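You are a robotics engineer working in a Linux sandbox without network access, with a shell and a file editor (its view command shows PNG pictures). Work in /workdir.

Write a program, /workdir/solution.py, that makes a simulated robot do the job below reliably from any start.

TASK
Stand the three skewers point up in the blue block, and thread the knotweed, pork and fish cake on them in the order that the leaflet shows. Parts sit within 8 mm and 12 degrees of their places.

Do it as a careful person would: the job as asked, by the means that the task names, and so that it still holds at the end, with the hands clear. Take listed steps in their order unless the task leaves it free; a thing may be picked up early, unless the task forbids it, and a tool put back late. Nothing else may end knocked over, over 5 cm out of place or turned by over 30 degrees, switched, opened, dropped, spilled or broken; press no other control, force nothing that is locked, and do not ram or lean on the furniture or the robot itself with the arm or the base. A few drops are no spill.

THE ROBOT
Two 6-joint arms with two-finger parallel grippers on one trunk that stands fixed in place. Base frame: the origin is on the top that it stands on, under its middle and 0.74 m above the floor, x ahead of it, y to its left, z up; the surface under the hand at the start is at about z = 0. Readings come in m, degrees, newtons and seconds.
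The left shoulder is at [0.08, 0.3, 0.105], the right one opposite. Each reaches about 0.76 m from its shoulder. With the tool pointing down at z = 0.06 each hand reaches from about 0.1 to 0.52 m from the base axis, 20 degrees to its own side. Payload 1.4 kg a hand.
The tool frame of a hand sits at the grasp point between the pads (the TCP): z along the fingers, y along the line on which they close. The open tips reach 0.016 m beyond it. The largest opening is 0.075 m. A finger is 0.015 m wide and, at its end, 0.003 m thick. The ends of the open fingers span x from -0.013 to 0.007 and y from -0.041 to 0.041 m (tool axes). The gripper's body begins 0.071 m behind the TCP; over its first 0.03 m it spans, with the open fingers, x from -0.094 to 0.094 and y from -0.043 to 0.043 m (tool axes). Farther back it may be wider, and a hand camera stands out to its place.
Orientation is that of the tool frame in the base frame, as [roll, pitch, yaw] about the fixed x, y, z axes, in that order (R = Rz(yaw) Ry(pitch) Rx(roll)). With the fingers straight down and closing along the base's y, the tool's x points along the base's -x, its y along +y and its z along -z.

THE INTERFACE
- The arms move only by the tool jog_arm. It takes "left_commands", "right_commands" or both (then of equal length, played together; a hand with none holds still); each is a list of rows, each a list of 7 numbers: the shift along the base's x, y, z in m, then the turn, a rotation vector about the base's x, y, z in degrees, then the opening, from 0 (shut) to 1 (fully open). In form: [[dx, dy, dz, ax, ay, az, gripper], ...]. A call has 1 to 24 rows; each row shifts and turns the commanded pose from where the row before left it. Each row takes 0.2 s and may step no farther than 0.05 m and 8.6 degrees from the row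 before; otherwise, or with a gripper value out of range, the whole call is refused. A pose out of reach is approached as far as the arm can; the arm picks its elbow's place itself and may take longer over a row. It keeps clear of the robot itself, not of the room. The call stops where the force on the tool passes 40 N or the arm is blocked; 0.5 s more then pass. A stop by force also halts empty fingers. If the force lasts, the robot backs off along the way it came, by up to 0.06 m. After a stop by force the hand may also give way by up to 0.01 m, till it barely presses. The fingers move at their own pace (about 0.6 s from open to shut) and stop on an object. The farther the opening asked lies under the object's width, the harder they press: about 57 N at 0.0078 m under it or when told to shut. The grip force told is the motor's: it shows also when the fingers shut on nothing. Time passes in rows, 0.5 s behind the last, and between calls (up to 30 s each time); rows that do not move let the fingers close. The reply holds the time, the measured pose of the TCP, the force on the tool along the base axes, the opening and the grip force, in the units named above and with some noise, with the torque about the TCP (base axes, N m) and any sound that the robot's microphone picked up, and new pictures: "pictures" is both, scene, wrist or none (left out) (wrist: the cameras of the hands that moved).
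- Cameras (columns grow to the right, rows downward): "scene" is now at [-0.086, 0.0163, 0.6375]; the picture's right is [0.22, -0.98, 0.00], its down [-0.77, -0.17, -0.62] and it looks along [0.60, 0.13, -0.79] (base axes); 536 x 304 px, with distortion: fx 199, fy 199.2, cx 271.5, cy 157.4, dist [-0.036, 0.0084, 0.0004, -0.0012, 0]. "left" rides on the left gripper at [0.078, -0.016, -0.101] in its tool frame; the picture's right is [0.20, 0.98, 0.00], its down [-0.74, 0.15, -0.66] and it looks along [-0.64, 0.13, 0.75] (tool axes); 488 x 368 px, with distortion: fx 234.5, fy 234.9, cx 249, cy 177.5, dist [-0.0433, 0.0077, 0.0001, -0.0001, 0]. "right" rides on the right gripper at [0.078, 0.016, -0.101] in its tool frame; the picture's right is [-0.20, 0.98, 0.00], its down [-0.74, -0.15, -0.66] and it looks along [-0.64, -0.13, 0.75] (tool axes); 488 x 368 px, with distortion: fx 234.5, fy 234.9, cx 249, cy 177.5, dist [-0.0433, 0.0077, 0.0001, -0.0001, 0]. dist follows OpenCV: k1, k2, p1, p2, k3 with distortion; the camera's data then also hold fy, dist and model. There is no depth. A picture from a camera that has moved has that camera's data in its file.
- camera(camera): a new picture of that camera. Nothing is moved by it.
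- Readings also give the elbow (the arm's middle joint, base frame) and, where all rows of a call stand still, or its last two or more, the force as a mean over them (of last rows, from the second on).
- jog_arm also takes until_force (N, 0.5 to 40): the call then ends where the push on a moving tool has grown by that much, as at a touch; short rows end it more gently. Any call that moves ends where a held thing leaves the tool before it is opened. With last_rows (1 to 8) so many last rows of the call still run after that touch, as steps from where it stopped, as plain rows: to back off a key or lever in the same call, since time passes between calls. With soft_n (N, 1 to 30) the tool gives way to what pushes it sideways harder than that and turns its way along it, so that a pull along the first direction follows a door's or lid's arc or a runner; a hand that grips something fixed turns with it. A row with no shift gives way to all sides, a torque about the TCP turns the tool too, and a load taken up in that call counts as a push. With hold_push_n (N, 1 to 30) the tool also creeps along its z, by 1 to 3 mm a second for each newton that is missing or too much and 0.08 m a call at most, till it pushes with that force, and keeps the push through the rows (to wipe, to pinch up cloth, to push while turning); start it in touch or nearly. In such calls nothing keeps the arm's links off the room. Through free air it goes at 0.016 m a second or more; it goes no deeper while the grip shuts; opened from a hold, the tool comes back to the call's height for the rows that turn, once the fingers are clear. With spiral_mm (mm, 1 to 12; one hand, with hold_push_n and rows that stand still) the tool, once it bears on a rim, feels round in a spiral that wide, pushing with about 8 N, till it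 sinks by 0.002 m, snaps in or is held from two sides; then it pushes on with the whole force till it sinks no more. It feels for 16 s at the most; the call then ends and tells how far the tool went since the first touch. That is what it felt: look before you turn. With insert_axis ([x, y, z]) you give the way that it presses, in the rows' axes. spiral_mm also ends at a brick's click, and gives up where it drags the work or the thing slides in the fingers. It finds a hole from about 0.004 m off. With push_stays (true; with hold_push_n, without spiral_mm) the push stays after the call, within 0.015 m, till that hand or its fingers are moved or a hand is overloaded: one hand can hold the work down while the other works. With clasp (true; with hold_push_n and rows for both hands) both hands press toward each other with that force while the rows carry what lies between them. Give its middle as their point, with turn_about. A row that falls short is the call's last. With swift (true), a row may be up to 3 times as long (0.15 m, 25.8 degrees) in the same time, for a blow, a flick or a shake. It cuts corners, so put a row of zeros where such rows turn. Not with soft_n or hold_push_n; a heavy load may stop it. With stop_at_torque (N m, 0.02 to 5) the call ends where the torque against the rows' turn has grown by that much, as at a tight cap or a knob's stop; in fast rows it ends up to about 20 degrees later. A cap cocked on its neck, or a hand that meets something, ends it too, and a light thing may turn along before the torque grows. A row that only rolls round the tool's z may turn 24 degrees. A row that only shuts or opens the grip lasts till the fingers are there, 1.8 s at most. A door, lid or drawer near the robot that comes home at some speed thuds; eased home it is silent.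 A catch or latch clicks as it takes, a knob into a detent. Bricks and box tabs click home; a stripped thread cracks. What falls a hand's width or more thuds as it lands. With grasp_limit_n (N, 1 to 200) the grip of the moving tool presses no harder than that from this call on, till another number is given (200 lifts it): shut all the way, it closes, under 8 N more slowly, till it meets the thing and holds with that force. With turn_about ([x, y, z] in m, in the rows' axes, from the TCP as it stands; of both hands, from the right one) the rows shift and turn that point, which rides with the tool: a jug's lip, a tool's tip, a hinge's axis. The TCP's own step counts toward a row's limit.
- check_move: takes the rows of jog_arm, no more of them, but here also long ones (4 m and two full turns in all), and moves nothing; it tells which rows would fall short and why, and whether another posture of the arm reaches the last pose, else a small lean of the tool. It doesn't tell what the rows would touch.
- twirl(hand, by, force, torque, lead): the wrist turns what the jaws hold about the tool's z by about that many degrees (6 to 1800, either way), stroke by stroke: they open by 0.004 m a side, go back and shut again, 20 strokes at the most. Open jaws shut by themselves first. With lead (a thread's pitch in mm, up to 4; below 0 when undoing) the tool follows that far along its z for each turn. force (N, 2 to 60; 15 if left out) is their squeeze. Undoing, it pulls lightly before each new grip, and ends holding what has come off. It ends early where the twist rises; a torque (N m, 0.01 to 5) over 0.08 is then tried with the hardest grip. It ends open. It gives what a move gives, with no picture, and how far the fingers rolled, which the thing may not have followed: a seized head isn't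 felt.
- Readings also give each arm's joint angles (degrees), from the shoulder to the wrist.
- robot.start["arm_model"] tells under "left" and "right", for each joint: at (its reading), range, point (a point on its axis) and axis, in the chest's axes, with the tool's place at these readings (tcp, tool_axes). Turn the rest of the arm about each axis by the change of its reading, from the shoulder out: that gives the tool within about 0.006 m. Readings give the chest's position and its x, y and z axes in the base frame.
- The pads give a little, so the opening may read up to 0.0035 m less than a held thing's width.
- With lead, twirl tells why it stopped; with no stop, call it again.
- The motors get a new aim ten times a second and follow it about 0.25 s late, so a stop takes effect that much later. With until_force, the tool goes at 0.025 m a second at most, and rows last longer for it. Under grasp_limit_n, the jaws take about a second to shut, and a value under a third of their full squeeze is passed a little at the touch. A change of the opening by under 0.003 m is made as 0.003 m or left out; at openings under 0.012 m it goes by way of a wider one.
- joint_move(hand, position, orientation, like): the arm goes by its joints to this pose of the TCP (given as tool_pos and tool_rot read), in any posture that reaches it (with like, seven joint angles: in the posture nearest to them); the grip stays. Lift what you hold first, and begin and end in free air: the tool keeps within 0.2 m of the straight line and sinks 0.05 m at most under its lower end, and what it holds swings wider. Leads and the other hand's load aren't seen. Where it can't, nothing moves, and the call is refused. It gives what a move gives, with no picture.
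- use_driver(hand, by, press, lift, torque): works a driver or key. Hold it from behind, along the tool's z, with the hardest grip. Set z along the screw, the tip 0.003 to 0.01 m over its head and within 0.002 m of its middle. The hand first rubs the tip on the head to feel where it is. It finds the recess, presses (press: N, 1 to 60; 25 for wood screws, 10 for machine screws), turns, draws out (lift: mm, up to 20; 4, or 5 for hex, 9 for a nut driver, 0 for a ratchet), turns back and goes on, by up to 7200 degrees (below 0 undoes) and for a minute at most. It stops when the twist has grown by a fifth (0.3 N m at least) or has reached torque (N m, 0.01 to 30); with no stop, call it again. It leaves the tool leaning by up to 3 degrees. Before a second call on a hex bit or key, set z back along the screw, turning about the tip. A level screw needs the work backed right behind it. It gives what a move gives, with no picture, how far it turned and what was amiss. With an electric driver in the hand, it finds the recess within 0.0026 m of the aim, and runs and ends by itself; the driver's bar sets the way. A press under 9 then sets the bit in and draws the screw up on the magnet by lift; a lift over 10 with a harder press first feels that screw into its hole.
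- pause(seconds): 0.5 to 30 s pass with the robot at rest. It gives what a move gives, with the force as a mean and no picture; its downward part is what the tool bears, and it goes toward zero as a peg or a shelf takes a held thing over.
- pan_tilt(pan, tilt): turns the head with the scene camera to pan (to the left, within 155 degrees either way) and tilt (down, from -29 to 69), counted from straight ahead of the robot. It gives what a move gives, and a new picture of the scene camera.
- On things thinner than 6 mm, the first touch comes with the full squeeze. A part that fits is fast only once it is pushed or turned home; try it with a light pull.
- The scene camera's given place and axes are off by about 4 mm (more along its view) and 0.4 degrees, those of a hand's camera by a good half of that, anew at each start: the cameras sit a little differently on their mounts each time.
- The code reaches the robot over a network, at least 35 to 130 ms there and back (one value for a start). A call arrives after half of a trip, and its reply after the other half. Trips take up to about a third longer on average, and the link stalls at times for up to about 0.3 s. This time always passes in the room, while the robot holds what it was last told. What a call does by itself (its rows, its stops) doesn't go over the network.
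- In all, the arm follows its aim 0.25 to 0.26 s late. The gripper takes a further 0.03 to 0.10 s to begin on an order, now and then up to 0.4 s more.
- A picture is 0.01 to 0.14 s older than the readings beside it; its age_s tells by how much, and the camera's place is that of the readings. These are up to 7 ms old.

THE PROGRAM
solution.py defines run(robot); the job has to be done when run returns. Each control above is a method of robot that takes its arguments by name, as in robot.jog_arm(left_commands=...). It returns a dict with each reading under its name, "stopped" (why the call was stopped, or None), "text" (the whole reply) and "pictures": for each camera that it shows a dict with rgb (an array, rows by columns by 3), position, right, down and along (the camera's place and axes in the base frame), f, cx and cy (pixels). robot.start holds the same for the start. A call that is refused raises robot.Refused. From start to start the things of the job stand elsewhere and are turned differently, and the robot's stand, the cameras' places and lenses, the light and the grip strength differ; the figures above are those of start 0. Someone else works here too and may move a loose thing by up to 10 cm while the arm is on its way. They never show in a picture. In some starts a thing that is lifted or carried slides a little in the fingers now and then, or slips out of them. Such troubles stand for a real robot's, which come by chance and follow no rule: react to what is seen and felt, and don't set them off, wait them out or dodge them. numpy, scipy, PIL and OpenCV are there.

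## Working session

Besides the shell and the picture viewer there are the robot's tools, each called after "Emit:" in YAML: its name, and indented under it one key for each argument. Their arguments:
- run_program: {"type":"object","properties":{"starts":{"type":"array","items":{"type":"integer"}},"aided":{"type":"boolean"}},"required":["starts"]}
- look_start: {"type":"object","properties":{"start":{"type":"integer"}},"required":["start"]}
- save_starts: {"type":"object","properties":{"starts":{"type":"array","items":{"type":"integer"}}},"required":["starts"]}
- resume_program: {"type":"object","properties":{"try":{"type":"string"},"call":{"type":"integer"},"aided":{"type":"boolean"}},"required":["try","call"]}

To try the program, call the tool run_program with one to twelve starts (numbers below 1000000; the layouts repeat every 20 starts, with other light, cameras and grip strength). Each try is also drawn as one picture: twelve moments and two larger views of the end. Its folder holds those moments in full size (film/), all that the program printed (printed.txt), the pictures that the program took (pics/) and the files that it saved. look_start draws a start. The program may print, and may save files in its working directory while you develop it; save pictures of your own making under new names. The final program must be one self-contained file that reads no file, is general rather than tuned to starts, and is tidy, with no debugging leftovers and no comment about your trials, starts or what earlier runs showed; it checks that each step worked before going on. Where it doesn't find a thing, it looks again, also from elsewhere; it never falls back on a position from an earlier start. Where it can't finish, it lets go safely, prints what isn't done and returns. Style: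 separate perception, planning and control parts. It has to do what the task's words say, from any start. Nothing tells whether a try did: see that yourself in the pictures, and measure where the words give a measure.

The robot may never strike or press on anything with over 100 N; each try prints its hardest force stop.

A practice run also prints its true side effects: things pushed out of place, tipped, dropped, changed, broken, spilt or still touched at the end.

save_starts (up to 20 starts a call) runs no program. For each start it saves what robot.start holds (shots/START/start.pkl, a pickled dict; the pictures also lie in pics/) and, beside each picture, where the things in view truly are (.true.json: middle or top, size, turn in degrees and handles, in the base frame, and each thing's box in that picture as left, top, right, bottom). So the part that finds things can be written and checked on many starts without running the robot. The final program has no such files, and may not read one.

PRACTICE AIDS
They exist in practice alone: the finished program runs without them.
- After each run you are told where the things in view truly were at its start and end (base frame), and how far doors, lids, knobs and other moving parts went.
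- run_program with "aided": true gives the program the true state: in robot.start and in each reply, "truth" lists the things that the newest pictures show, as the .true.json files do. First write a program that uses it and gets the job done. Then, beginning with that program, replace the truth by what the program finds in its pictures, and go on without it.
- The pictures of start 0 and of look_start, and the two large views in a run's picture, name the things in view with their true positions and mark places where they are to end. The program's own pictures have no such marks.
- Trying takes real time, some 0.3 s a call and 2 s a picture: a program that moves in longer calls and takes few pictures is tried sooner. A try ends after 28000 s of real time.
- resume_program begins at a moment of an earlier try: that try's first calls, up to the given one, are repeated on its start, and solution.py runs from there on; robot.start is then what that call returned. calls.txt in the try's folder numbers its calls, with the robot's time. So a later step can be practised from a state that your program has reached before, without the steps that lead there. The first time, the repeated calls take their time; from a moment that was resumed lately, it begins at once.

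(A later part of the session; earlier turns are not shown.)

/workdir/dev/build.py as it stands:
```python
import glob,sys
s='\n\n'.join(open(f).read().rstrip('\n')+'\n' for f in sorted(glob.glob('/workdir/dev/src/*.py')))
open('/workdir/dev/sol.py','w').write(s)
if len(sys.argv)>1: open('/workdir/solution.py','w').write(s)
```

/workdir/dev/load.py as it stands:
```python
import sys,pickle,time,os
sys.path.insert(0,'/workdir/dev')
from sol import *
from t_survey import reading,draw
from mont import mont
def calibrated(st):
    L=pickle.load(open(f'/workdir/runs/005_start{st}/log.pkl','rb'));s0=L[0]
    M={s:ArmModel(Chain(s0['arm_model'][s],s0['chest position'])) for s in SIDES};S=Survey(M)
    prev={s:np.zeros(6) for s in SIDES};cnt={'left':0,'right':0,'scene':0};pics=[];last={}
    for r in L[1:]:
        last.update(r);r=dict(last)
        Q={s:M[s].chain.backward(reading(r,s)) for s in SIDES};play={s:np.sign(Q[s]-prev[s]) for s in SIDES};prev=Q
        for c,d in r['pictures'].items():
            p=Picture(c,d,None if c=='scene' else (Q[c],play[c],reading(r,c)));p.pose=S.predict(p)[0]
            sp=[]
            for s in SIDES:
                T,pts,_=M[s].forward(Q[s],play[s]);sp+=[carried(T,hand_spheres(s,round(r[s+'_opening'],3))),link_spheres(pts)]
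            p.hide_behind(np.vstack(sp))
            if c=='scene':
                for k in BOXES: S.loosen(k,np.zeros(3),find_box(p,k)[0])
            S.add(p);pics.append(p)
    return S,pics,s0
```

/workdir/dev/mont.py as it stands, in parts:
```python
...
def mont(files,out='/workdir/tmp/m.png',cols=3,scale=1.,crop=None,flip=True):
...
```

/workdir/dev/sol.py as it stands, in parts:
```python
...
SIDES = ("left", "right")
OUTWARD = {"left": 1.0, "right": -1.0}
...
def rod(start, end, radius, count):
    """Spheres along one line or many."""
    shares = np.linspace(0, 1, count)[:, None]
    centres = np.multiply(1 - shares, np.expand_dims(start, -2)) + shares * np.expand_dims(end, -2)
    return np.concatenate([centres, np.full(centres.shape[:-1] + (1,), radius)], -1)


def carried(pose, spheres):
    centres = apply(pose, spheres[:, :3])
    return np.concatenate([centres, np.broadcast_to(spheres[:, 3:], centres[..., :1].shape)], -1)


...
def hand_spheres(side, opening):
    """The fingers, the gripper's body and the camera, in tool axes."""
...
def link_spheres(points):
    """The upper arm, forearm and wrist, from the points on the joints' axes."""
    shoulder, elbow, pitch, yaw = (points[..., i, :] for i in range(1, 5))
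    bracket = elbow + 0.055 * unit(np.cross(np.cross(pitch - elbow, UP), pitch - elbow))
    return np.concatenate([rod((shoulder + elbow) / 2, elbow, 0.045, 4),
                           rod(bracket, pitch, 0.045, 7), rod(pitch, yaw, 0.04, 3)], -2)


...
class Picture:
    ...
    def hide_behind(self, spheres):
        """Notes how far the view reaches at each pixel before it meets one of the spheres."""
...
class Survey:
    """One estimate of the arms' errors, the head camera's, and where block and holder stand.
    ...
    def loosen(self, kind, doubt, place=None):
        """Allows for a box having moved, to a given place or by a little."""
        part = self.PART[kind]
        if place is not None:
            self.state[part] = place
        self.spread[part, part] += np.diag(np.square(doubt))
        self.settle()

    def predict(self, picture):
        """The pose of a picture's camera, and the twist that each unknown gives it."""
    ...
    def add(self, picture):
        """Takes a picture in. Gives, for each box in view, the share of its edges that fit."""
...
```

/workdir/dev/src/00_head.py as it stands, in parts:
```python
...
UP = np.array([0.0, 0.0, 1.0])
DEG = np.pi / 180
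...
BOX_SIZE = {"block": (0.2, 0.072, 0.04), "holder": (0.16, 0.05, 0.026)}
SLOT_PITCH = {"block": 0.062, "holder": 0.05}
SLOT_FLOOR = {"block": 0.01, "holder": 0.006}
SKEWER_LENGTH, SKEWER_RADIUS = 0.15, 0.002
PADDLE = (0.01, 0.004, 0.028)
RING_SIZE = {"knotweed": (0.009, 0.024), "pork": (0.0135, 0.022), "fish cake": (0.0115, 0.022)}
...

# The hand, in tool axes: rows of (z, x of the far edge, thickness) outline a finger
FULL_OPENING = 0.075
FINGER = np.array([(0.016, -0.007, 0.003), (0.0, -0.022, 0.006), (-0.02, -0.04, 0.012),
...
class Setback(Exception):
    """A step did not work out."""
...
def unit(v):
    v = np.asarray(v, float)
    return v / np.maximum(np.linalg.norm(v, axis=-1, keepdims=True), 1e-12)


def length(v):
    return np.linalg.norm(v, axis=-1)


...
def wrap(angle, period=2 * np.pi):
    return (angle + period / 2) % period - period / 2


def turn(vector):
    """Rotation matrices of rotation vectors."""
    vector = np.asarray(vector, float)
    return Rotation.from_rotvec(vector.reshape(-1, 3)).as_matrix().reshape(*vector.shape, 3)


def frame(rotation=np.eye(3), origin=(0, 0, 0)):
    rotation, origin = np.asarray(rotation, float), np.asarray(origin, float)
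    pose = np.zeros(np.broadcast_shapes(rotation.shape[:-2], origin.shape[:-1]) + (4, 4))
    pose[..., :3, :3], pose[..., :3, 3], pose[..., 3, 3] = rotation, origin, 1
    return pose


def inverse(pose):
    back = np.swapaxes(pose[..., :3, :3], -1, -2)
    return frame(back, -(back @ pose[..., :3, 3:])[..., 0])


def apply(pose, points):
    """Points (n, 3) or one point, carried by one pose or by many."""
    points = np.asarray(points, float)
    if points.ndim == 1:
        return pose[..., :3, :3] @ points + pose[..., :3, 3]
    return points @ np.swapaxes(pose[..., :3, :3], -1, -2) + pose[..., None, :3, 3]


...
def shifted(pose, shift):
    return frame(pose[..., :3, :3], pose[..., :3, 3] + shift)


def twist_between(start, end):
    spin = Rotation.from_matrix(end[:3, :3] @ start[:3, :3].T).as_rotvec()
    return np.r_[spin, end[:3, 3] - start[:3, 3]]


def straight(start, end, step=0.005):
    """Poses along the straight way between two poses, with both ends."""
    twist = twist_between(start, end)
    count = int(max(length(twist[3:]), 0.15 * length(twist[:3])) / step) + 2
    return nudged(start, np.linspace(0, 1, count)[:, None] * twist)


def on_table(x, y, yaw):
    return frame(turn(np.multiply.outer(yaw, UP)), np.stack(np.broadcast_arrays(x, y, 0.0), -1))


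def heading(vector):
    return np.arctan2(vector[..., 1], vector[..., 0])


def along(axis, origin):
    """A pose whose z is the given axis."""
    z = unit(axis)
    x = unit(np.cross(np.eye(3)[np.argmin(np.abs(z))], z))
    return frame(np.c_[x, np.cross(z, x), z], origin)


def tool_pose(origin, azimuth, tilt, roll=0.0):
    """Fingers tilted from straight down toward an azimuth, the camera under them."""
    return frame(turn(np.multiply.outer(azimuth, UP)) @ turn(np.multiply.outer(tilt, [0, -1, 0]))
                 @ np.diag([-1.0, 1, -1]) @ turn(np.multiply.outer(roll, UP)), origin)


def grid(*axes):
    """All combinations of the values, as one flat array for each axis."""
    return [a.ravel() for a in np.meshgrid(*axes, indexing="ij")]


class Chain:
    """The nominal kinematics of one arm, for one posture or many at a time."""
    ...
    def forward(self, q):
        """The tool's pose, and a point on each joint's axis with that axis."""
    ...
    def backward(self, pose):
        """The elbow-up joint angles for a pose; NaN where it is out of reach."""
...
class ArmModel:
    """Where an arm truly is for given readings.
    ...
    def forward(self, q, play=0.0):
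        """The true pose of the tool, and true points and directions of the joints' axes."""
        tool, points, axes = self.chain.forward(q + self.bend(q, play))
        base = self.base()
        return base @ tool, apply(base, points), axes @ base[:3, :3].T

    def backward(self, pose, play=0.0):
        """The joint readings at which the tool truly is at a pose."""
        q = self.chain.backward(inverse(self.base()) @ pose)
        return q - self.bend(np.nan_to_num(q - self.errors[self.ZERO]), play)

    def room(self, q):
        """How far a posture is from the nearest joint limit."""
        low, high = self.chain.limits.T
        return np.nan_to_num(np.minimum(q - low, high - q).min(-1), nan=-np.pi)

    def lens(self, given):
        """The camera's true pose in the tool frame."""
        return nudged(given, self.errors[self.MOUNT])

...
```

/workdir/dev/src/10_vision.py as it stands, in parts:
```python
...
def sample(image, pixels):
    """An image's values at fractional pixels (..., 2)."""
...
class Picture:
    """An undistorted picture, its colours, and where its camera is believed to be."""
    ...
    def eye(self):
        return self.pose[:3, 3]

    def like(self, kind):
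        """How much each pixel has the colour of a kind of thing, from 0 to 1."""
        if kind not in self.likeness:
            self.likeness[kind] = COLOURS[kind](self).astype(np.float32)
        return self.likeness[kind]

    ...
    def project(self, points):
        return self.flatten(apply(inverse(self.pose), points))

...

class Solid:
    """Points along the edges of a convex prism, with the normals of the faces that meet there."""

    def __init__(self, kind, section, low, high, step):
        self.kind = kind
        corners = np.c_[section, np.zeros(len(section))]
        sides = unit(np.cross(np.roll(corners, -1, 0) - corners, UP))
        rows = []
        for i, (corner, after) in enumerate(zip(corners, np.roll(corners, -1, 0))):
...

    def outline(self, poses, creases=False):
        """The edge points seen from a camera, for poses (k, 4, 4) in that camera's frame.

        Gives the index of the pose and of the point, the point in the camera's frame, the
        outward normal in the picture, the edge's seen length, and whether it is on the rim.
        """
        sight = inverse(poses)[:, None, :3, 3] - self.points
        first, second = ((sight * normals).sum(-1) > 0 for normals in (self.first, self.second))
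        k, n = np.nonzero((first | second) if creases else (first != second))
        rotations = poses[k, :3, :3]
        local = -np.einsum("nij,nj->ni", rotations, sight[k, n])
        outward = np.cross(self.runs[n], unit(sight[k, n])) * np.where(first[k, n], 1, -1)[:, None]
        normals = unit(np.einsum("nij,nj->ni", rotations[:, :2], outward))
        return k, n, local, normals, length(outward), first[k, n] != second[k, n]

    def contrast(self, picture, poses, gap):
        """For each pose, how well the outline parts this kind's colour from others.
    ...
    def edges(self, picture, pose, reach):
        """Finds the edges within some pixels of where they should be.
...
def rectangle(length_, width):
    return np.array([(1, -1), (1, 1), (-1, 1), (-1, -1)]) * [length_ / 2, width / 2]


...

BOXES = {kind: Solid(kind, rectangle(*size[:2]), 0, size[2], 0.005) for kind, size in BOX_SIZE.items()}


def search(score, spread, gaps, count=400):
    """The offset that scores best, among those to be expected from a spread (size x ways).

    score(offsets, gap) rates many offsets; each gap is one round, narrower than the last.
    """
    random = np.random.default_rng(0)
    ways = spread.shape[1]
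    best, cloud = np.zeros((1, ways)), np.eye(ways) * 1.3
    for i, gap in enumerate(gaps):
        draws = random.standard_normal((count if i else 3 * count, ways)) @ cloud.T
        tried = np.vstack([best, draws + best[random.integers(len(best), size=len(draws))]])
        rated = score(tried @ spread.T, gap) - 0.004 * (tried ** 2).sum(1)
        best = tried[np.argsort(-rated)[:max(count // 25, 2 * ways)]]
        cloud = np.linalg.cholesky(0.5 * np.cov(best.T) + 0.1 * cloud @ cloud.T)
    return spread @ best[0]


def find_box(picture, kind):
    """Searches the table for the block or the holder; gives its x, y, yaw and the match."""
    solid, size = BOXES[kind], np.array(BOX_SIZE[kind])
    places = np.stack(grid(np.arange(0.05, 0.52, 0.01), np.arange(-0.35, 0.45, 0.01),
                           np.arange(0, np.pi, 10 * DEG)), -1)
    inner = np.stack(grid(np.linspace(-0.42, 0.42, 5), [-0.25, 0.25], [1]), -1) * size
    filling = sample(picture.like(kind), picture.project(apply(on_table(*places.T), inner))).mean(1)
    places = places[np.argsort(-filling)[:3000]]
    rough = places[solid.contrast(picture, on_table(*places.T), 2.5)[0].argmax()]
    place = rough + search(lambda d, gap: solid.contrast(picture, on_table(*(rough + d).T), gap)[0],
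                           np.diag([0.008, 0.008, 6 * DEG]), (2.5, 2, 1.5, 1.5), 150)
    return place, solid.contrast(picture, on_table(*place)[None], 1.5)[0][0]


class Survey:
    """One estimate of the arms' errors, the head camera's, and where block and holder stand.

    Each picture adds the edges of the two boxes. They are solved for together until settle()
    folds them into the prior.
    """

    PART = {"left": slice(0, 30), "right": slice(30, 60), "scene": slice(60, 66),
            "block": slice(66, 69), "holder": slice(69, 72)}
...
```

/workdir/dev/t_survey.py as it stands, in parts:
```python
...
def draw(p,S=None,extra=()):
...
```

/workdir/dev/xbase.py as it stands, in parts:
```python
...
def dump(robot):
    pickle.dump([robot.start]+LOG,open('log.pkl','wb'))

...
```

View /workdir/tmp/m.png

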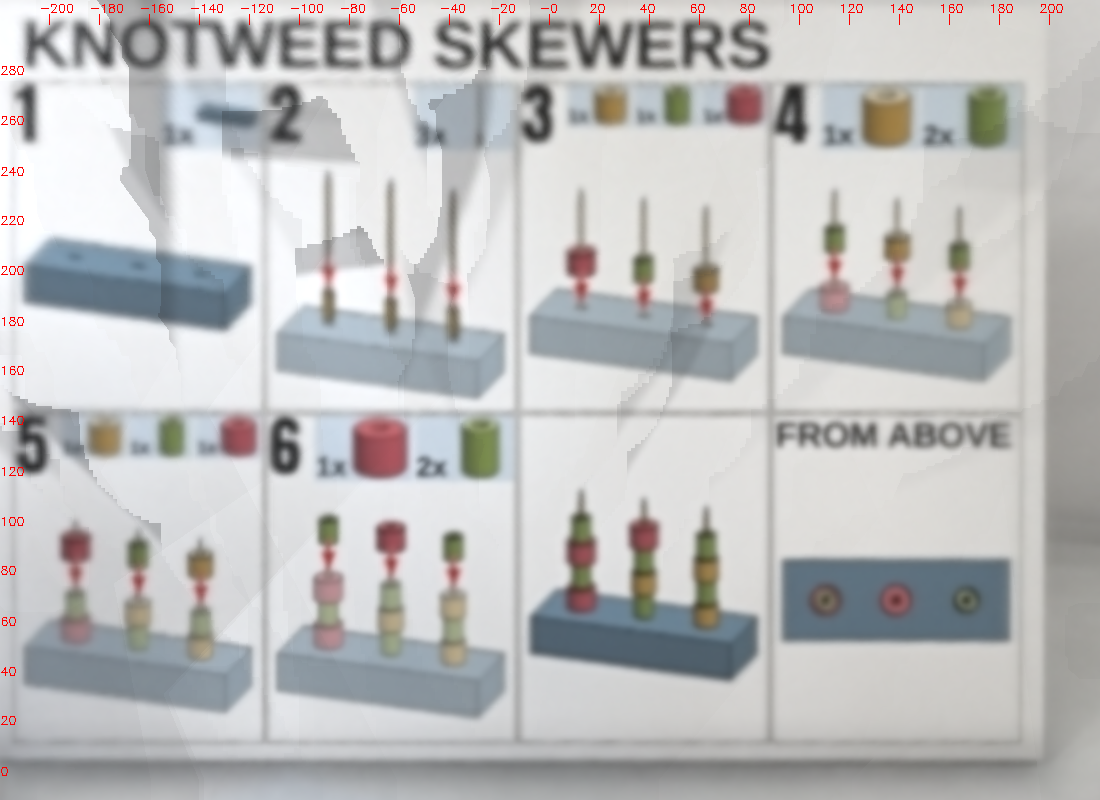

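```bash
cd /workdir && python3 - <<'E'
s=open('dev/src/10_vision.py').read()
a=s.index('class Solid:');b=s.index('    def outline(self')
s=s[:a]+'''def prism(section, low, high, step, place=np.eye(4)):
    """Points along a convex prism's edges, each with its two faces' normals and its run."""
    corners = np.c_[section, np.zeros(len(section))]
    sides = unit(np.cross(np.roll(corners, -1, 0) - corners, UP))
    rows = []
    for i, (corner, after) in enumerate(zip(corners, np.roll(corners, -1, 0))):
        for start, end, *faces in ((corner + high * UP, after + high * UP, UP, sides[i]),
                                   (corner + low * UP, after + low * UP, -UP, sides[i]),
                                   (corner + low * UP, corner + high * UP, sides[i - 1], sides[i])):
            count = int(length(end - start) / step) + 1
            run = unit(np.cross(*faces)) * length(end - start) / count
            rows += [[start + (k + 0.5) / count * (end - start), *faces, run] for k in range(count)]
    return np.array(rows) @ place[:3, :3].T + np.outer([1, 0, 0, 0], place[:3, 3])


class Solid:
    """A thing of one colour, made of prisms, as a camera sees its edges."""

    def __init__(self, kind, *prisms):
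        self.kind = kind
        self.points, self.first, self.second, self.runs = np.swapaxes(np.concatenate(prisms), 0, 1)

'''+s[b:]
a=s.index('BOXES = {');b=s.index('def search(')
s=s[:a]+'''BOXES = {kind: Solid(kind, prism(rectangle(*size[:2]), 0, size[2], 0.005))
         for kind, size in BOX_SIZE.items()}
BLUE_PRINT = Solid("block", *(prism(patch, -1e-4, 0, 0.008, CARD_FACE) for patch in BLUE_PATCHES))


'''+s[b:]
a=s.index('def find_box(');b=s.index('class Survey')
s=s[:a]+'''def refine_place(pictures, solid, place, doubt, gaps):
    """Betters a thing's x, y and yaw on the table; gives them and the match."""
    def score(offsets, gap):
        return np.mean([solid.contrast(p, on_table(*(place + offsets).T), gap)[0] for p in pictures], 0)

    offset = search(score, np.diag(doubt), gaps, 150)
    return place + offset, score(offset[None], gaps[-1])[0]


def find_on_table(picture, solid, yaws):
    """Searches the table for a large thing; gives its x, y, yaw and the match."""
    places = np.stack(grid(np.arange(0.05, 0.58, 0.01), np.arange(-0.35, 0.45, 0.01), yaws), -1)
    top = np.flatnonzero(solid.first[:, 2] > 0.3)
    top = top[::len(top) // 14]
    inner = solid.points[top] - 0.01 * solid.second[top]
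    filling = sample(picture.like(solid.kind), picture.project(apply(on_table(*places.T), inner)))
    places = places[np.argsort(-filling.mean(1))[:2500]]
    rough = places[solid.contrast(picture, on_table(*places.T), 2.5)[0].argmax()]
    return refine_place([picture], solid, rough, [0.008, 0.008, 5 * DEG], (2.5, 2, 1.5, 1.5))


'''+s[b:]
open('dev/src/10_vision.py','w').write(s)
s=open('dev/src/10_vision.py').read()
s=s.replace('''BOXES = {kind''','''CARD_FACE = frame(turn([0, CARD_LEAN, 0]) @ np.array([[0, 0, -1], [-1, 0, 0], [0, 1, 0]]))
BOXES = {kind''')
open('dev/src/10_vision.py','w').write(s)
s=open('dev/src/00_head.py').read()
s=s.replace('''
# The hand, in tool''','''
# The leaflet, from the middle of its foot: three blue drawings, and the finished stacks
CARD_SIZE, CARD_LEAN = (0.42, 0.31), 30 * DEG
DRAWN_BLOCK = np.array([(0, 0), (0.081, -0.011), (0.091, -0.001), (0.091, 0.015), (0.011, 0.026),
                        (0, 0.016)])
BLUE_PATCHES = (DRAWN_BLOCK + (-0.1975, 0.189), DRAWN_BLOCK + (0.0045, 0.049),
                np.array([(0.105, 0.0535), (0.197, 0.0535), (0.197, 0.0865), (0.105, 0.0865)]))
DRAWN_STACKS = np.array([(0.0248, 0.0696, 0), (0.05, 0.0666, 0), (0.0748, 0.0634, 0)])
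DRAWN_RING_STEP = np.array([0, 0.0097, 0])
LAYERS = 4

# The hand, in tool''').replace('"block": 0.01, "holder": 0.006','"block": 0.006, "holder": 0.006').replace("PADDLE = (0.01, 0.004, 0.028)","PADDLE = (0.01, 0.004, 0.03)")
open('dev/src/00_head.py','w').write(s)
for f in('dev/load.py','dev/t_survey.py'):
    s=open(f).read().replace("find_box(p,k)","find_on_table(p,BOXES[k],np.arange(0,np.pi,10*DEG))");open(f,'w').write(s)
E
cat > dev/src/30_plan.py <<'E'
# =========================================================================================
# Planning
# =========================================================================================

@dataclass
class Obstacle:
    """A prism about its pose's origin: half sizes, widened in x and y by a rounding."""
    pose: np.ndarray
    half: np.ndarray
    rounding: float = 0.0

    def distance(self, points):
        local = abs((points - self.pose[:3, 3]) @ self.pose[:3, :3]) - self.half
        x, y, z = np.moveaxis(local, -1, 0)
        flat = np.hypot(np.maximum(x, 0), np.maximum(y, 0)) + np.minimum(np.maximum(x, y), 0)
        flat -= self.rounding
        return np.hypot(np.maximum(flat, 0), np.maximum(z, 0)) + np.minimum(np.maximum(flat, z), 0)


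def cuboid(pose, low, high):
    low, high = np.array(low, float), np.array(high, float)
    return Obstacle(pose @ frame(origin=(low + high) / 2), (high - low) / 2)


def cylinder(start, end, radius):
    start, end = np.array(start, float), np.array(end, float)
    return Obstacle(along(end - start, (start + end) / 2), UP * length(end - start) / 2, radius)


def arm_obstacles(hand, extra=0.008):
    """An arm as it stands, for the other one to keep clear of."""
    tool, points, _ = hand.model.forward(hand.q)
    width = hand.opening / 2 + extra
    links = link_spheres(points)[:, :3]
    return [cuboid(tool, (-0.03, -width - 0.008, -0.02), (0.012, width + 0.008, 0.016 + extra)),
            cuboid(tool, (-0.1, -max(width + 0.028, 0.055), -0.12), (0.012, max(width + 0.028, 0.055), -0.02)),
            cuboid(tool, (0, -0.04, -0.13), (0.105 + extra, 0.04, -0.085)),
            cylinder(*apply(tool, [(-0.044, 0, -0.1), (-0.044, 0, -0.21)]), 0.035 + extra),
            *(cylinder(a + 0.04 * unit(a - b), b + 0.04 * unit(b - a), 0.045 + extra)
              for a, b in (points[1:3], links[[4, 10]], points[3:5]))]


class Space:
    """The free space of one arm, with its fingers at an opening and perhaps a load in them."""

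    FAR = 0.05
    REACH = np.array([0.4, 0.4, 0.35, 0.2, 0.18, 0.1])

    def __init__(self, hand, obstacles, opening, load=None):
        self.model, self.obstacles = hand.model, obstacles
        self.spheres = hand_spheres(hand.side, round(opening, 3))
        if load is not None:
            self.spheres = np.vstack([self.spheres, load])

    def clearance(self, postures):
        """The least gap to any obstacle for each posture; below 0 where it is out of reach."""
        gaps = np.where(self.model.room(postures) > 3 * DEG, self.FAR, -1.0)
        usable = np.flatnonzero(gaps > 0)
        tool, points, _ = self.model.forward(postures[usable])
        for spheres in (carried(tool, self.spheres), link_spheres(points)):
            low = (spheres[..., :3] - spheres[..., 3:]).min(1, initial=9)
            high = (spheres[..., :3] + spheres[..., 3:]).max(1, initial=-9)
            for thing in self.obstacles:
                extent = abs(thing.pose[:3, :3]) @ (thing.half + [thing.rounding, thing.rounding, 0])
                apart = np.maximum(low - thing.pose[:3, 3], thing.pose[:3, 3] - high) - extent
                near = length(np.maximum(apart, 0)) < gaps[usable]
                near &= gaps[usable] > -0.005
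                if near.any():
                    found = (thing.distance(spheres[near, :, :3]) - spheres[near, :, 3]).min(1)
                    gaps[usable[near]] = np.minimum(gaps[usable[near]], found)
        return gaps

    def gaps(self, poses):
        return self.clearance(self.model.backward(poses))

    def span(self, a, b):
        return length((a - b) * self.REACH)

    def route(self, start, goal, margin):
        """A short chain of postures from start to goal that keeps a margin, less near its ends."""
        ends = np.array([start, goal])
        tight = self.clearance(ends) - 0.003

        def free(postures):
            near_ends = (tight + 0.12 * self.span(postures[:, None], ends)).min(1)
            return self.clearance(postures) >= np.minimum(margin, near_ends)

        def passable(a, b):
            shares = np.linspace(0, 1, int(self.span(a, b) / 0.012) + 2)[1:, None]
            return all(free(a + (b - a) * shares[i::3]).all() for i in (1, 0, 2))

        if passable(start, goal):
            return ends
        random = np.random.default_rng(0)
        shares = np.clip(random.uniform(-0.3, 1.3, (700, 1)), 0, 1)
        scatter = random.standard_normal((700, 6)) * random.uniform(0.015, 0.13, (700, 1))
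        nodes = start + (goal - start) * shares + scatter / np.maximum(self.REACH, 0.25)
        nodes = np.vstack([ends, nodes[free(nodes)][:200]])
        spans = self.span(nodes[:, None], nodes)
        queue, parents = [(0.0, 0.0, 0, 0)], {}
        for _ in range(4000):
            if not queue or 1 in parents:
                break
            _, cost, node, parent = heapq.heappop(queue)
            if node not in parents and (node == 0 or passable(nodes[parent], nodes[node])):
                parents[node] = parent
                for other in set(range(len(nodes))) - set(parents):
                    further = cost + spans[node, other] + 0.02
                    heapq.heappush(queue, (further + 1.5 * spans[other, 1], further, other, node))
        if 1 not in parents:
            raise Setback("there is no free way for the arm")
        chain = [1]
        while chain[-1]:
            chain.append(parents[chain[-1]])
        return nodes[chain[::-1]]


def viewpoints(hand, target, distances, gaze=(-0.3, 0, 0.95)):
    """Tool poses from which the hand's camera sees a point along a direction in tool axes."""
    outward = heading(target - hand.model.chain.points[0])
    azimuth, tilt, roll, distance = grid(outward + DEG * np.arange(-90, 91, 15),
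                                         DEG * np.arange(-10, 61, 10), DEG * np.arange(-60, 61, 30),
                                         distances)
    poses = tool_pose(target, azimuth, tilt, roll)
    seen_at = hand.lens[:3, 3] + distance[:, None] * unit(gaze)
    return shifted(poses, -np.einsum("kij,kj->ki", poses[:, :3, :3], seen_at))
E
cat > dev/src/40_hand.py <<'E'
# =========================================================================================
# Control
# =========================================================================================

class Link:
    """The robot's calls, and the latest of each reading."""

    def __init__(self, robot):
        self.robot, self.readings = robot, dict(robot.start)

    def call(self, name, **arguments):
        try:
            reply = getattr(self.robot, name)(**arguments)
        except self.robot.Refused as refusal:
            raise Setback(f"the robot refused a call: {refusal}") from refusal
        self.readings.update(reply)
        return reply


class Hand:
    """Moves one arm. Poses given to it are true ones, as far as its model knows them."""

    def __init__(self, link, side):
        self.link, self.side = link, side
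        self.model = ArmModel(Chain(link.readings["arm_model"][side], link.readings["chest position"]))
        self.lens = inverse(self.reading) @ Picture(side, link.readings["pictures"][side]).given
        self.jaws, self.play = FULL_OPENING, np.zeros(6)

    def read(self, name):
        return self.link.readings[f"{self.side}_{name}"]

    @property
    def reading(self):
        rotation = Rotation.from_euler("xyz", self.read("tool_rot"), degrees=True)
        return frame(rotation.as_matrix(), self.read("tool_pos"))

    @property
    def q(self):
        """The joint angles, from the tool's pose where that agrees: it is read more finely."""
        coarse = np.radians(self.read("joint angles"))[Chain.JOINTS]
        fine = self.model.chain.backward(self.reading)
        return fine if abs(fine - coarse).max() < 3 * DEG else coarse

    @property
    def pose(self):
        return self.model.forward(self.q, self.play)[0]

    @property
    def opening(self):
        return self.read("opening")

    def send(self, twists, passed=(), **options):
        """Plays rows of twists; gives why the arm stopped early, or None."""
        start, stopped = self.q, None
        rows = [[*map(float, twist[3:]), *map(float, np.degrees(twist[:3])),
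                 float(np.clip(self.jaws / FULL_OPENING, 0, 1))] for twist in twists]
        while rows and not stopped:
            stopped = self.link.call("jog_arm", **{f"{self.side}_commands": rows[:24]}, **options)["stopped"]
            rows = rows[24:]
        end = self.q
        self.play = np.clip(self.play + (end - start) / (0.1 * DEG), -1, 1)
        for posture in passed:
            self.play = np.where(abs(end - posture) > 0.6 * DEG, np.sign(end - posture), self.play)
        return stopped

    def follow(self, postures, pace, **options):
        """Moves on through postures, by about pace metres a row, easing off toward the end."""
        postures = np.vstack([self.q, postures])
        dense = np.vstack([np.linspace(a, b, int(abs(b - a).max() / (2 * DEG)) + 2)
                           for a, b in zip(postures, postures[1:])])
        poses = self.model.chain.forward(dense)[0]
        twists = np.array([twist_between(a, b) for a, b in zip(poses, poses[1:])])
        effort = np.r_[0, np.cumsum(np.maximum(length(twists[:, 3:]), 0.22 * length(twists[:, :3])))]
        steps = np.r_[np.ones(int(effort[-1] / pace)), 0.7, 0.3]
        marks = np.r_[0, np.cumsum(steps)] / steps.sum() * effort[-1]
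        passed = np.stack([np.interp(marks, effort, angles) for angles in dense.T], -1)
        poses = self.model.chain.forward(passed)[0]
        return self.send([twist_between(a, b) for a, b in zip(poses, poses[1:])], passed, **options)

    def slide(self, goal, pace=0.01, **options):
        """Moves straight to a pose; gives why the arm stopped early, or None."""
        postures = self.model.backward(straight(self.pose, goal, 0.01)[1:], self.play)
        if not np.isfinite(postures).all():
            raise Setback("a pose is out of the arm's reach")
        return self.follow(postures, pace, **options)

    def settle(self, goal, point=(0, 0, 0), within=0.0007, tries=4):
        """Corrects the arm until a point, in tool axes, is where the goal pose has it."""
        for _ in range(tries):
            if length(apply(goal, point) - apply(self.pose, point)) < within:
                break
            self.slide(goal)

    def set_jaws(self, opening, **options):
        self.jaws = opening
        return self.send(np.zeros((2, 6)), **options)
E
python3 dev/build.py; cat > dev/t_scene.py <<'E'
from load import *
import json
ims=[]
for st in range(20):
    s0=pickle.load(open(f'/workdir/shots/{st}/start.pkl','rb'));p=Picture('scene',s0['pictures']['scene'])
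    T=json.load(open(f'/workdir/shots/{st}/pics/000_scene.true.json'))['things']
    b=[t for t in T if 'block' in t['name']][0];sk=np.mean([t['centre'] for t in T if 'bamboo' in t['name']],0)
    t=time.time()
    B,mb=find_on_table(p,BOXES['block'],np.arange(0,np.pi,10*DEG));H,mh=find_on_table(p,BOXES['holder'],np.arange(0,np.pi,10*DEG));C,mc=find_on_table(p,BLUE_PRINT,DEG*np.arange(-24,25,4))
    print(st,'block',(B[:2]-b['centre'][:2])*1000,round(np.degrees(wrap(B[2]-b['yaw']*DEG,np.pi)),1),round(mb,2),'holder',(H[:2]-sk[:2])*1000,round(mh,2),'card',C*[1000,1000,57.3],round(mc,2),round(time.time()-t,1))
    ims.append(draw(p,None,[(BOXES['block'],on_table(*B)),(BOXES['holder'],on_table(*H)),(BLUE_PRINT,on_table(*C))])[60:520,300:900])
mont(ims,'/workdir/tmp/m.png',5,0.55)
E
export OPENBLAS_NUM_THREADS=1; cd dev; python3 t_scene.py
```

```text
0 block [4.37 4.36] -2.3 0.54 holder [7.16 5.64] 0.75 card [476.72 -78.97 -11.72] 0.14 0.6
1 block [-6.04  4.68] 0.9 0.65 holder [-3.94  4.2 ] 0.72 card [487.34  32.75   0.37] 0.32 0.6
2 block [ 9.14 -1.39] 0.1 0.62 holder [14.89  0.48] 0.52 card [466.6  -30.13  -4.06] 0.34 0.6
3 block [-1.77  3.46] 0.5 0.69 holder [3.06 6.12] 0.6 card [433.07  -9.06  10.8 ] 0.39 0.6
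4 block [ 4.54 -0.39] -0.0 0.79 holder [8.89 3.11] 0.75 card [405.73 -71.86  -0.09] 0.5 0.6
5 block [ 1.71 -4.03] -0.4 0.5 holder [ 5.84 -1.33] 0.74 card [ 476.74 -114.05   -8.33] 0.25 0.6
6 block [-1.84  0.39] -0.7 0.58 holder [4.51 0.27] 0.44 card [441.16  45.75  -1.04] 0.23 0.6
7 block [0.72 0.84] -0.7 0.56 holder [4.35 2.2 ] 0.74 card [430.18 -17.95  -4.22] 0.32 0.6
8 block [ 9.61 -2.87] 0.1 0.55 holder [12.91 -0.24] 0.62 card [489.63 -69.65  -1.53] 0.37 0.6
9 block [-2.66 -0.03] -0.5 0.59 holder [0.4  1.61] 0.55 card [401.77  41.43  -7.77] 0.18 0.6
10 block [-4.06 -1.18] 1.1 0.73 holder [3.92 1.48] 0.54 card [467.1   -6.26 -13.6 ] 0.31 0.6
11 block [3.2 5.9] 0.2 0.49 holder [5.66 6.09] 0.73 card [485.63 -80.54   0.14] 0.21 0.6
12 block [ 5.91 -1.45] 0.6 0.63 holder [6.94 2.02] 0.56 card [401.63  -3.23   5.88] 0.3 0.6
13 block [-2.07  3.07] 0.1 0.58 holder [0.85 3.24] 0.65 card [483.11 -34.48  -0.07] 0.25 0.6
14 block [-0.47  2.32] -0.1 0.69 holder [2.54 8.23] 0.58 card [427.45  65.97   4.81] 0.47 0.6
15 block [2.78 0.06] 0.3 0.48 holder [5.7  1.85] 0.75 card [404.27  92.29   0.14] 0.28 0.6
16 block [-2.1   9.31] 1.4 0.54 holder [0.47 7.38] 0.81 card [480.83  81.85 -11.91] 0.42 0.6
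17 block [-1.07 -5.6 ] -0.3 0.6 holder [ 3.78 -1.25] 0.54 card [369.11  10.69  -5.21] 0.37 0.6
18 block [ 4.2  -1.22] 0.0 0.76 holder [7.45 2.57] 0.71 card [463.37   9.29   0.6 ] 0.55 0.6
19 block [ 2.86 -6.01] -0.1 0.7 holder [10.13 -0.08] 0.59 card [496.2   70.9    6.25] 0.38 0.6
```

View /workdir/tmp/m.png

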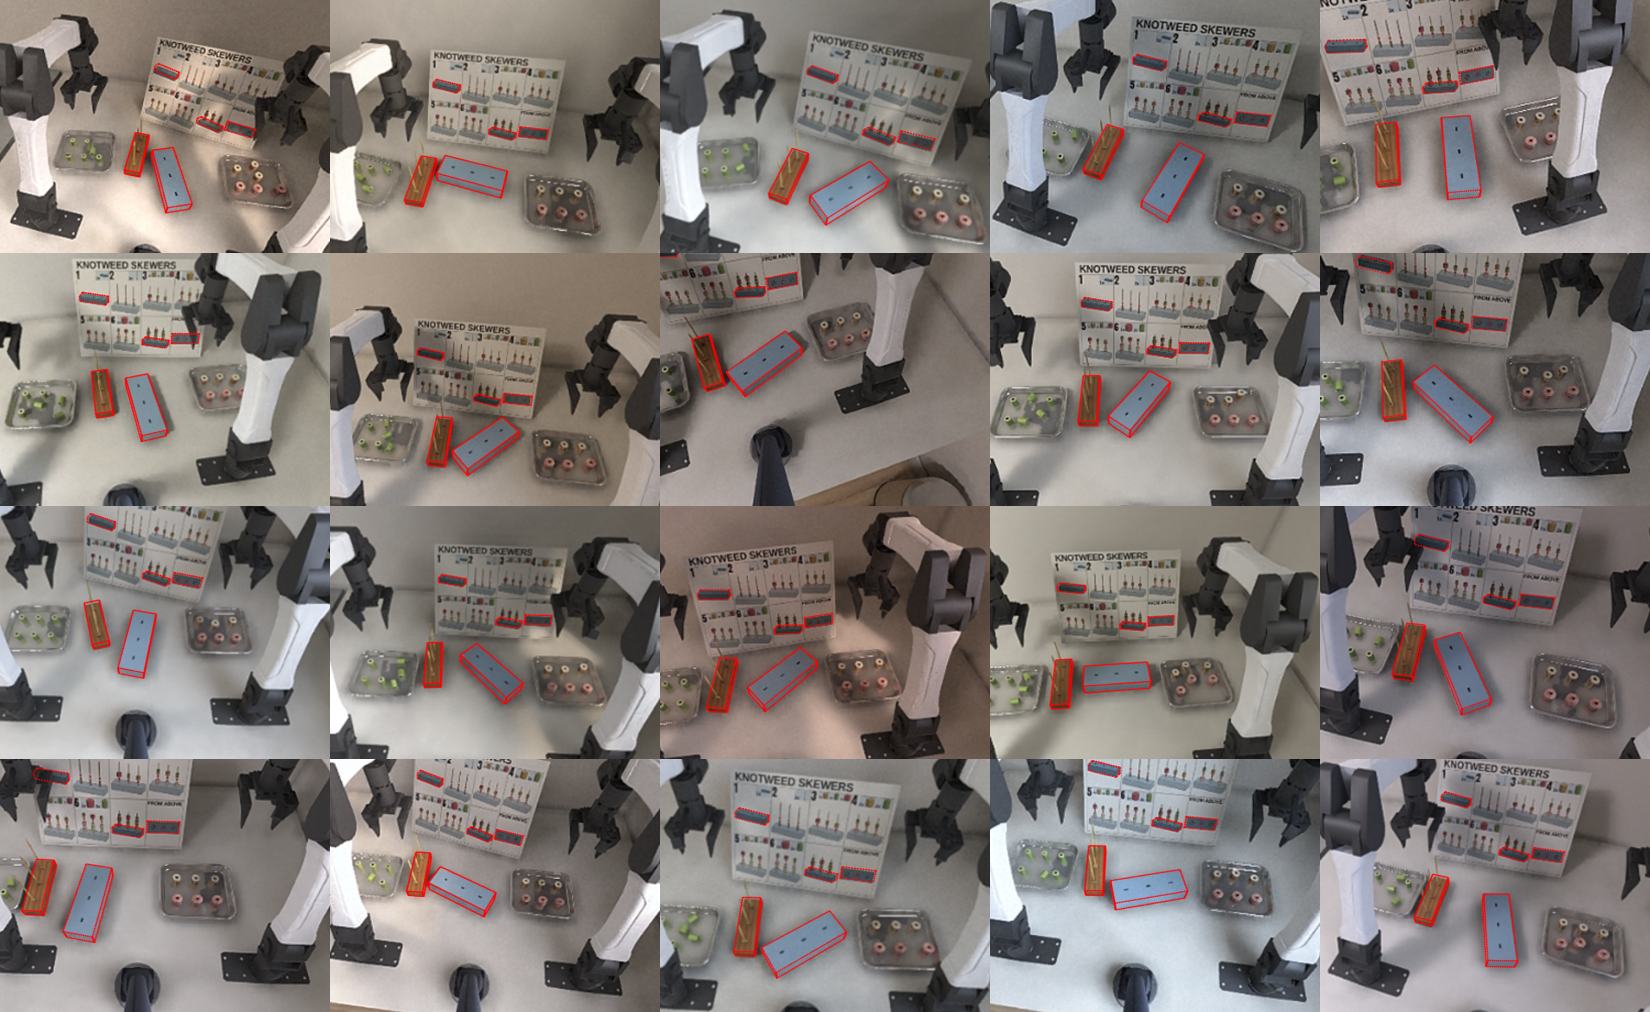

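```bash
cd /workdir && cat > dev/x1.py <<'E'
import sys,pickle,time
sys.path.insert(0,'/workdir/dev')
from sol import *
np.set_printoptions(precision=2,suppress=True,linewidth=200)
class X:
    def __init__(s,robot):
        s.link=Link(robot);s.hands={k:Hand(s.link,k) for k in SIDES};s.S=Survey({k:h.model for k,h in s.hands.items()});s.pics=[];s.sk=[];s.n=0
    def other(s,h): return s.hands['left' if h.side=='right' else 'right']
    def shot(s,c,data=None):
        data=data or s.link.call('camera',camera=c)['pictures'][c];h=s.hands.get(c)
        p=Picture(c,data,h and (h.q,h.play,h.reading));p.pose=s.S.predict(p)[0];sp=[]
        for g in s.hands.values():
            T,pts,_=g.model.forward(g.q,g.play);sp+=[carried(T,hand_spheres(g.side,round(g.opening,3))),link_spheres(pts)]
        p.hide_behind(np.vstack(sp));return p
    def look(s,c,tag=''):
        p=s.shot(c);f=s.S.add(p);p.tag=tag;p.tools={k:g.pose for k,g in s.hands.items()};p.boxes={k:s.S.pose(k) for k in BOXES};s.pics.append(p);p.fits=f
        return p
    def obst(s,h,skip=()):
        O=[cuboid(np.eye(4),(-1,-1,-.1),(1,1,0.)),cylinder((0,0,0),(0,0,.7),.055),cuboid(np.eye(4),(-1,-1,0),(1,-.49,1)),cuboid(np.eye(4),(.66,-1,0),(1,1,1))]
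        O+=[cuboid(s.S.pose(k),(-a/2,-b/2,0),(a/2,b/2,c)) for k,(a,b,c) in BOX_SIZE.items()]
        O+=[cuboid(on_table(*s.card)@CARD_FACE,(-.215,0,-.03),(.215,.315,.008))]
        O+=[cylinder(T[:3,3],apply(T,[0,0,.15]),.004) for i,T in enumerate(s.sk) if i not in skip]
        O+=[cuboid(np.eye(4),(.1,.16,0),(.45,.55,.028)),cuboid(np.eye(4),(.1,-.5,0),(.45,-.12,.028))][:2*s.trays]
        return O+arm_obstacles(s.other(h))
    trays=1
    def go(s,h,pose,margin=.025,load=None,skip=()):
        sp=Space(h,s.obst(h,skip),max(h.opening,h.jaws),load);r=sp.route(h.q,h.model.backward(pose),margin)
        st=h.follow(r[1:],.025)
        if st: print('stopped',st)
    def park(s,h):
        o=OUTWARD[h.side];s.go(h,tool_pose([.27,o*.33,.22],o*10*DEG,25*DEG),.04)
    def holder_skewers(s): s.sk=[s.S.pose('holder')@frame(turn([0,0,np.pi/2]),[k*.05,0,.006]) for k in(-1,0,1)]
    def start(s):
        p=s.shot('scene',s.link.readings['pictures']['scene'])
        for k in BOXES: s.S.loosen(k,np.zeros(3),find_on_table(p,BOXES[k],np.arange(0,np.pi,10*DEG))[0])
        s.card=find_on_table(p,BLUE_PRINT,DEG*np.arange(-24,25,4))[0];s.holder_skewers()
        for h in s.hands.values(): s.park(h)
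        s.link.call('pan_tilt',pan=0,tilt=55);s.look('scene')
        for h in s.hands.values():
            used=[]
            for i in range(6):
                tg=(2*s.S.pose('block')+s.S.pose('holder'))[:3,3]/3+[0,0,.03]
                V=viewpoints(h,tg,[.2,.25,.3]);q=h.model.backward(V);m=.048 if i<2 else .03
                ok=Space(h,s.obst(h),.075).clearance(q)>m;V,q=V[ok],q[ok]
                c=np.min([length((q-u)*[2,1,1,1,1.5,.7]) for u in used],0) if used else -length(q-h.q)
                j=c.argmax();used.append(q[j]);s.go(h,V[j],m-.005);p=s.look(h.side,'cal');s.holder_skewers()
                print(h.side,ok.sum(),{k:round(float(v),2) for k,v in p.fits.items()},end=';')
            s.park(h)
        print()
    def view(s,h,tg,dist,pref,gaze=(-.3,0,.95),margin=.025,skip=()):
        V=viewpoints(h,tg,dist,gaze);q=h.model.backward(V);ok=Space(h,s.obst(h),.075).clearance(q)>margin;V=V[ok]
        d=unit(tg-apply(V,h.lens[:3,3]));s.go(h,V[pref(d,V).argmax()],margin-.003)
    def save(s,name='x.pkl'):
        r=s.link.robot;s.link.robot=None
        for p in s.pics: p.likeness={}
        pickle.dump(s,open(name,'wb'));s.link.robot=r
def run(robot):
    x=X(robot);x.start();T=robot.start['truth'];L,R=x.hands['left'],x.hands['right'];x.truth=T
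    for h,names in((L,('knot',)),(R,('pork','fish'))):
        tg=np.mean([t['centre'] for t in T if t['name'].startswith(names)],0)
        for tilt,dist in((15,.27),(35,.2)):
            x.view(h,tg,[dist],lambda d,V:d@[np.sin(tilt*DEG),0,-np.cos(tilt*DEG)]+V[:,1,1]*.1);x.look(h.side,'tray')
        x.park(h)
    x.view(R,apply(on_table(*x.card)@CARD_FACE,[.05,.08,0]),[.26,.3],lambda d,V:d@[.8,0,-.6]+V[:,1,1]*.1);x.look('right','card');x.park(R)
    x.trays=0;x.holder_skewers();B=x.S.pose('block');slot=B@frame(origin=[0,0,.006])
    best=None
    for i,K in enumerate(x.sk):
        az,tilt,depth,flip=grid(np.arange(4)*np.pi/2,DEG*np.arange(0,41,5),[.035,.045],[0,np.pi])
        G=tool_pose(np.outer(.15-depth,UP),az,tilt)@frame(origin=[.003,0,0]);pick=K@G;put=slot@frame(turn(np.outer(flip,UP)))@G
        sp=Space(L,x.obst(L,[i]),.03)
        g=np.min([sp.gaps(P) for P in(pick,shifted(pick,[0,0,.06]),put,shifted(put,[0,0,.06]))],0)
        sc=np.minimum(g,.015)-.01*abs(tilt-.3)+.05*depth;j=sc.argmax()
        if best is None or sc[j]>best[0]: best=(sc[j],i,pick[j],put[j],G[j],np.degrees([az[j],tilt[j]]),depth[j],g[j])
    _,i,pick,put,G,*info=best;print(i,info)
    L.set_jaws(.03);x.go(L,shifted(pick,[0,0,.065]),skip=());x.look('left','pre')
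    L.slide(pick);L.settle(pick);x.look('left','at');L.set_jaws(0);print('grip',L.opening,L.read('grasp_force'));x.look('left','shut')
    L.slide(shifted(pick,[0,0,.055]),.005);x.look('left','lift');print('grip',L.opening)
    load=rod(inverse(G)[:3,3],apply(inverse(G),[0,0,.09]),.004,12)
    x.go(L,shifted(put,[0,0,.055]),load=load,skip=[i]);L.slide(shifted(put,[0,0,.04]));L.settle(shifted(put,[0,0,.04]));x.sk[i]=shifted(slot,[0,0,.04])
    p=x.look('left','hover');tg=slot[:3,3]+[0,0,.05];d0=unit((tg-p.eye)*[1,1,0])
    x.view(R,tg,[.16,.2,.25],lambda d,V:-abs(d@d0)+d[:,2]*.7-2*length(tg-V[:,:3,3]),gaze=(-.4,0,.9));x.look('right','obs')
    x.i,x.put,x.G,x.slot=i,put,G,slot;x.save()
E
cat > solution.py <<'E'
import sys
sys.path.insert(0,'/workdir/dev')
from x1 import run
E
```

```text
(no output)
```

Emit:
run_program:
  starts: [1,2]
  aided: true

```text
start 1: the program ran to its end; ended at 112 s after 66 calls; force stops 0; side effects: ks skewer0 is still touched; picture: runs/006_start1/film.png
truly, at the start (base frame, m): blue skewer block middle [0.354, 0.057, 0.02], turned -99.0 degrees; bamboo skewer middle [0.267, 0.207, 0.081], turned -91.0 degrees; bamboo skewer middle [0.317, 0.206, 0.081], turned -91.0 degrees; bamboo skewer middle [0.367, 0.206, 0.081], turned -91.0 degrees; pork roll middle [0.278, -0.148, 0.012], turned -90.0 degrees; pork roll middle [0.278, -0.2, 0.012], turned -90.0 degrees; knotweed ring middle [0.299, 0.395, 0.01], turned 70.0 degrees; knotweed ring middle [0.267, 0.361, 0.01], turned 87.0 degrees; fish cake ring middle [0.342, -0.148, 0.012], turned -90.0 degrees; knotweed ring middle [0.34, 0.429, 0.013], turned -96.0 degrees; pork roll middle [0.278, -0.252, 0.012], turned -90.0 degrees; fish cake ring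 middle [0.342, -0.2, 0.012], turned -90.0 degrees; knotweed ring middle [0.334, 0.377, 0.013], turned -96.0 degrees; fish cake ring middle [0.342, -0.252, 0.012], turned -90.0 degrees; knotweed ring middle [0.343, 0.328, 0.01], turned 67.0 degrees; skewer holder middle [0.319, 0.206, 0.013], turned -91.0 degrees
truly, at the end (base frame, m): blue skewer block middle [0.354, 0.057, 0.02], turned -99.0 degrees; bamboo skewer middle [0.352, 0.058, 0.124], turned -99.0 degrees; bamboo skewer middle [0.317, 0.206, 0.081], turned -91.0 degrees; bamboo skewer middle [0.367, 0.205, 0.081], turned -91.0 degrees; pork roll middle [0.278, -0.148, 0.012], turned -90.0 degrees; knotweed ring middle [0.276, 0.436, 0.013], turned -96.0 degrees; pork roll middle [0.278, -0.2, 0.012], turned -90.0 degrees; knotweed ring middle [0.299, 0.395, 0.01], turned 70.0 degrees; knotweed ring middle [0.267, 0.361, 0.01], turned 87.0 degrees; fish cake ring middle [0.342, -0.148, 0.012], turned -90.0 degrees; pork roll middle [0.278, -0.252, 0.012], turned -90.0 degrees; fish cake ring middle [0.342, -0.2, 0.012], turned -90.0 degrees; knotweed ring middle [0.334, 0.377, 0.013], turned -96.0 degrees; fish cake ring middle [0.342, -0.252, 0.012], turned -90.0 degrees; knotweed ring middle [0.343, 0.328, 0.01], turned 67.0 degrees; pork roll tray middle [0.31, -0.2, 0.009], turned -90.0 degrees
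left 136 {'block': 0.77, 'holder': 0.42};left 144 {'block': 0.6};left 326 {'block': 0.48, 'holder': 0.86};left 327 {'block': 0.52, 'holder': 0.86};left 324 {'block': 0.22, 'holder': 0.75};left 324 {'block': 0.62, 'holder': 0.61};right 278 {'block': 0.81, 'holder': 0.63};right 263 {'block': 0.78, 'holder': 0.77};right 392 {'block': 0.6};right 393 {'block': 0.4, 'holder': 0.15};right 392 {'block': 1.0, 'holder': 0.85};right 397 {'block': 0.61, 'holder': 0.39};
0 [array([270.,  15.]), np.float64(0.045), np.float64(0.01523693396450293)]
grip 0.0024 54.9
grip 0.0024

start 2: the program ran to its end; ended at 102 s after 63 calls; force stops 0; side effects: ks skewer0 is still touched; picture: runs/006_start2/film.png
truly, at the start (base frame, m): blue skewer block middle [0.291, -0.023, 0.02], turned -43.0 degrees; bamboo skewer middle [0.25, 0.149, 0.081], turned -99.0 degrees; bamboo skewer middle [0.299, 0.141, 0.081], turned -99.0 degrees; bamboo skewer middle [0.348, 0.133, 0.081], turned -99.0 degrees; pork roll middle [0.276, -0.199, 0.012], turned -85.0 degrees; knotweed ring middle [0.25, 0.37, 0.013], turned -69.0 degrees; pork roll middle [0.28, -0.251, 0.012], turned -85.0 degrees; knotweed ring middle [0.269, 0.321, 0.013], turned -69.0 degrees; knotweed ring middle [0.294, 0.288, 0.01], turned 28.0 degrees; fish cake ring middle [0.34, -0.194, 0.012], turned -85.0 degrees; knotweed ring middle [0.31, 0.393, 0.013], turned -69.0 degrees; pork roll middle [0.285, -0.303, 0.012], turned -85.0 degrees; fish cake ring middle [0.344, -0.245, 0.012], turned -85.0 degrees; knotweed ring middle [0.329, 0.345, 0.013], turned -69.0 degrees; fish cake ring middle [0.346, -0.309, 0.012], turned 90.0 degrees; knotweed ring middle [0.363, 0.296, 0.01], turned 81.0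 degrees
truly, at the end (base frame, m): blue skewer block middle [0.291, -0.023, 0.02], turned -43.0 degrees; bamboo skewer middle [0.289, -0.022, 0.123], turned -43.0 degrees; bamboo skewer middle [0.299, 0.141, 0.081], turned -99.0 degrees; bamboo skewer middle [0.348, 0.133, 0.081], turned -99.0 degrees; pork roll middle [0.276, -0.199, 0.012], turned -85.0 degrees; knotweed ring middle [0.25, 0.37, 0.013], turned -69.0 degrees; pork roll middle [0.28, -0.251, 0.012], turned -85.0 degrees; knotweed ring middle [0.269, 0.321, 0.013], turned -69.0 degrees; knotweed ring middle [0.294, 0.288, 0.01], turned 28.0 degrees; fish cake ring middle [0.34, -0.194, 0.012], turned -85.0 degrees; knotweed ring middle [0.31, 0.393, 0.013], turned -69.0 degrees; pork roll middle [0.285, -0.303, 0.012], turned -85.0 degrees; fish cake ring middle [0.344, -0.245, 0.012], turned -85.0 degrees; knotweed ring middle [0.329, 0.345, 0.013], turned -69.0 degrees; fish cake ring middle [0.346, -0.309, 0.012], turned 90.0 degrees; knotweed ring middle [0.363, 0.296, 0.01], turned 81.0 degrees
left 127 {'block': 0.63};left 125 {'block': 0.54, 'holder': 0.56};left 244 {'block': 0.89, 'holder': 0.5};left 238 {'block': 0.93, 'holder': 0.93};left 238 {'block': 0.94, 'holder': 0.82};left 242 {'block': 0.46, 'holder': 0.52};right 335 {'block': 0.97, 'holder': 0.97};right 336 {'block': 0.41, 'holder': 0.91};right 499 {'block': 0.75, 'holder': 0.56};right 484 {'block': 0.53, 'holder': 0.8};right 478 {'block': 0.93, 'holder': 0.95};right 478 {'block': 1.0, 'holder': 0.81};
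2 [array([ 0., 20.]), np.float64(0.035), np.float64(0.01312106920829155)]
grip 0.0029 53.0
grip 0.0029
```

```bash
cd /workdir && cat > dev/v1.py <<'E'
from load import *
import x1
ims=[]
for st in sys.argv[2:]:
    x=pickle.load(open(f'/workdir/runs/{sys.argv[1]}_start{st}/x.pkl','rb'))
    for p in x.pics:
        if p.tag in('pre','shut','lift','hover','obs'):
            im=np.clip(p.rgb,0,255).astype(np.uint8)[::-1,::-1,::-1]
            ims.append(im[100:368,94:394].copy())
mont(ims,'/workdir/tmp/m.png',5,1.3)
E
cd dev; python3 v1.py 006 1 2
```

```text
(no output)
```

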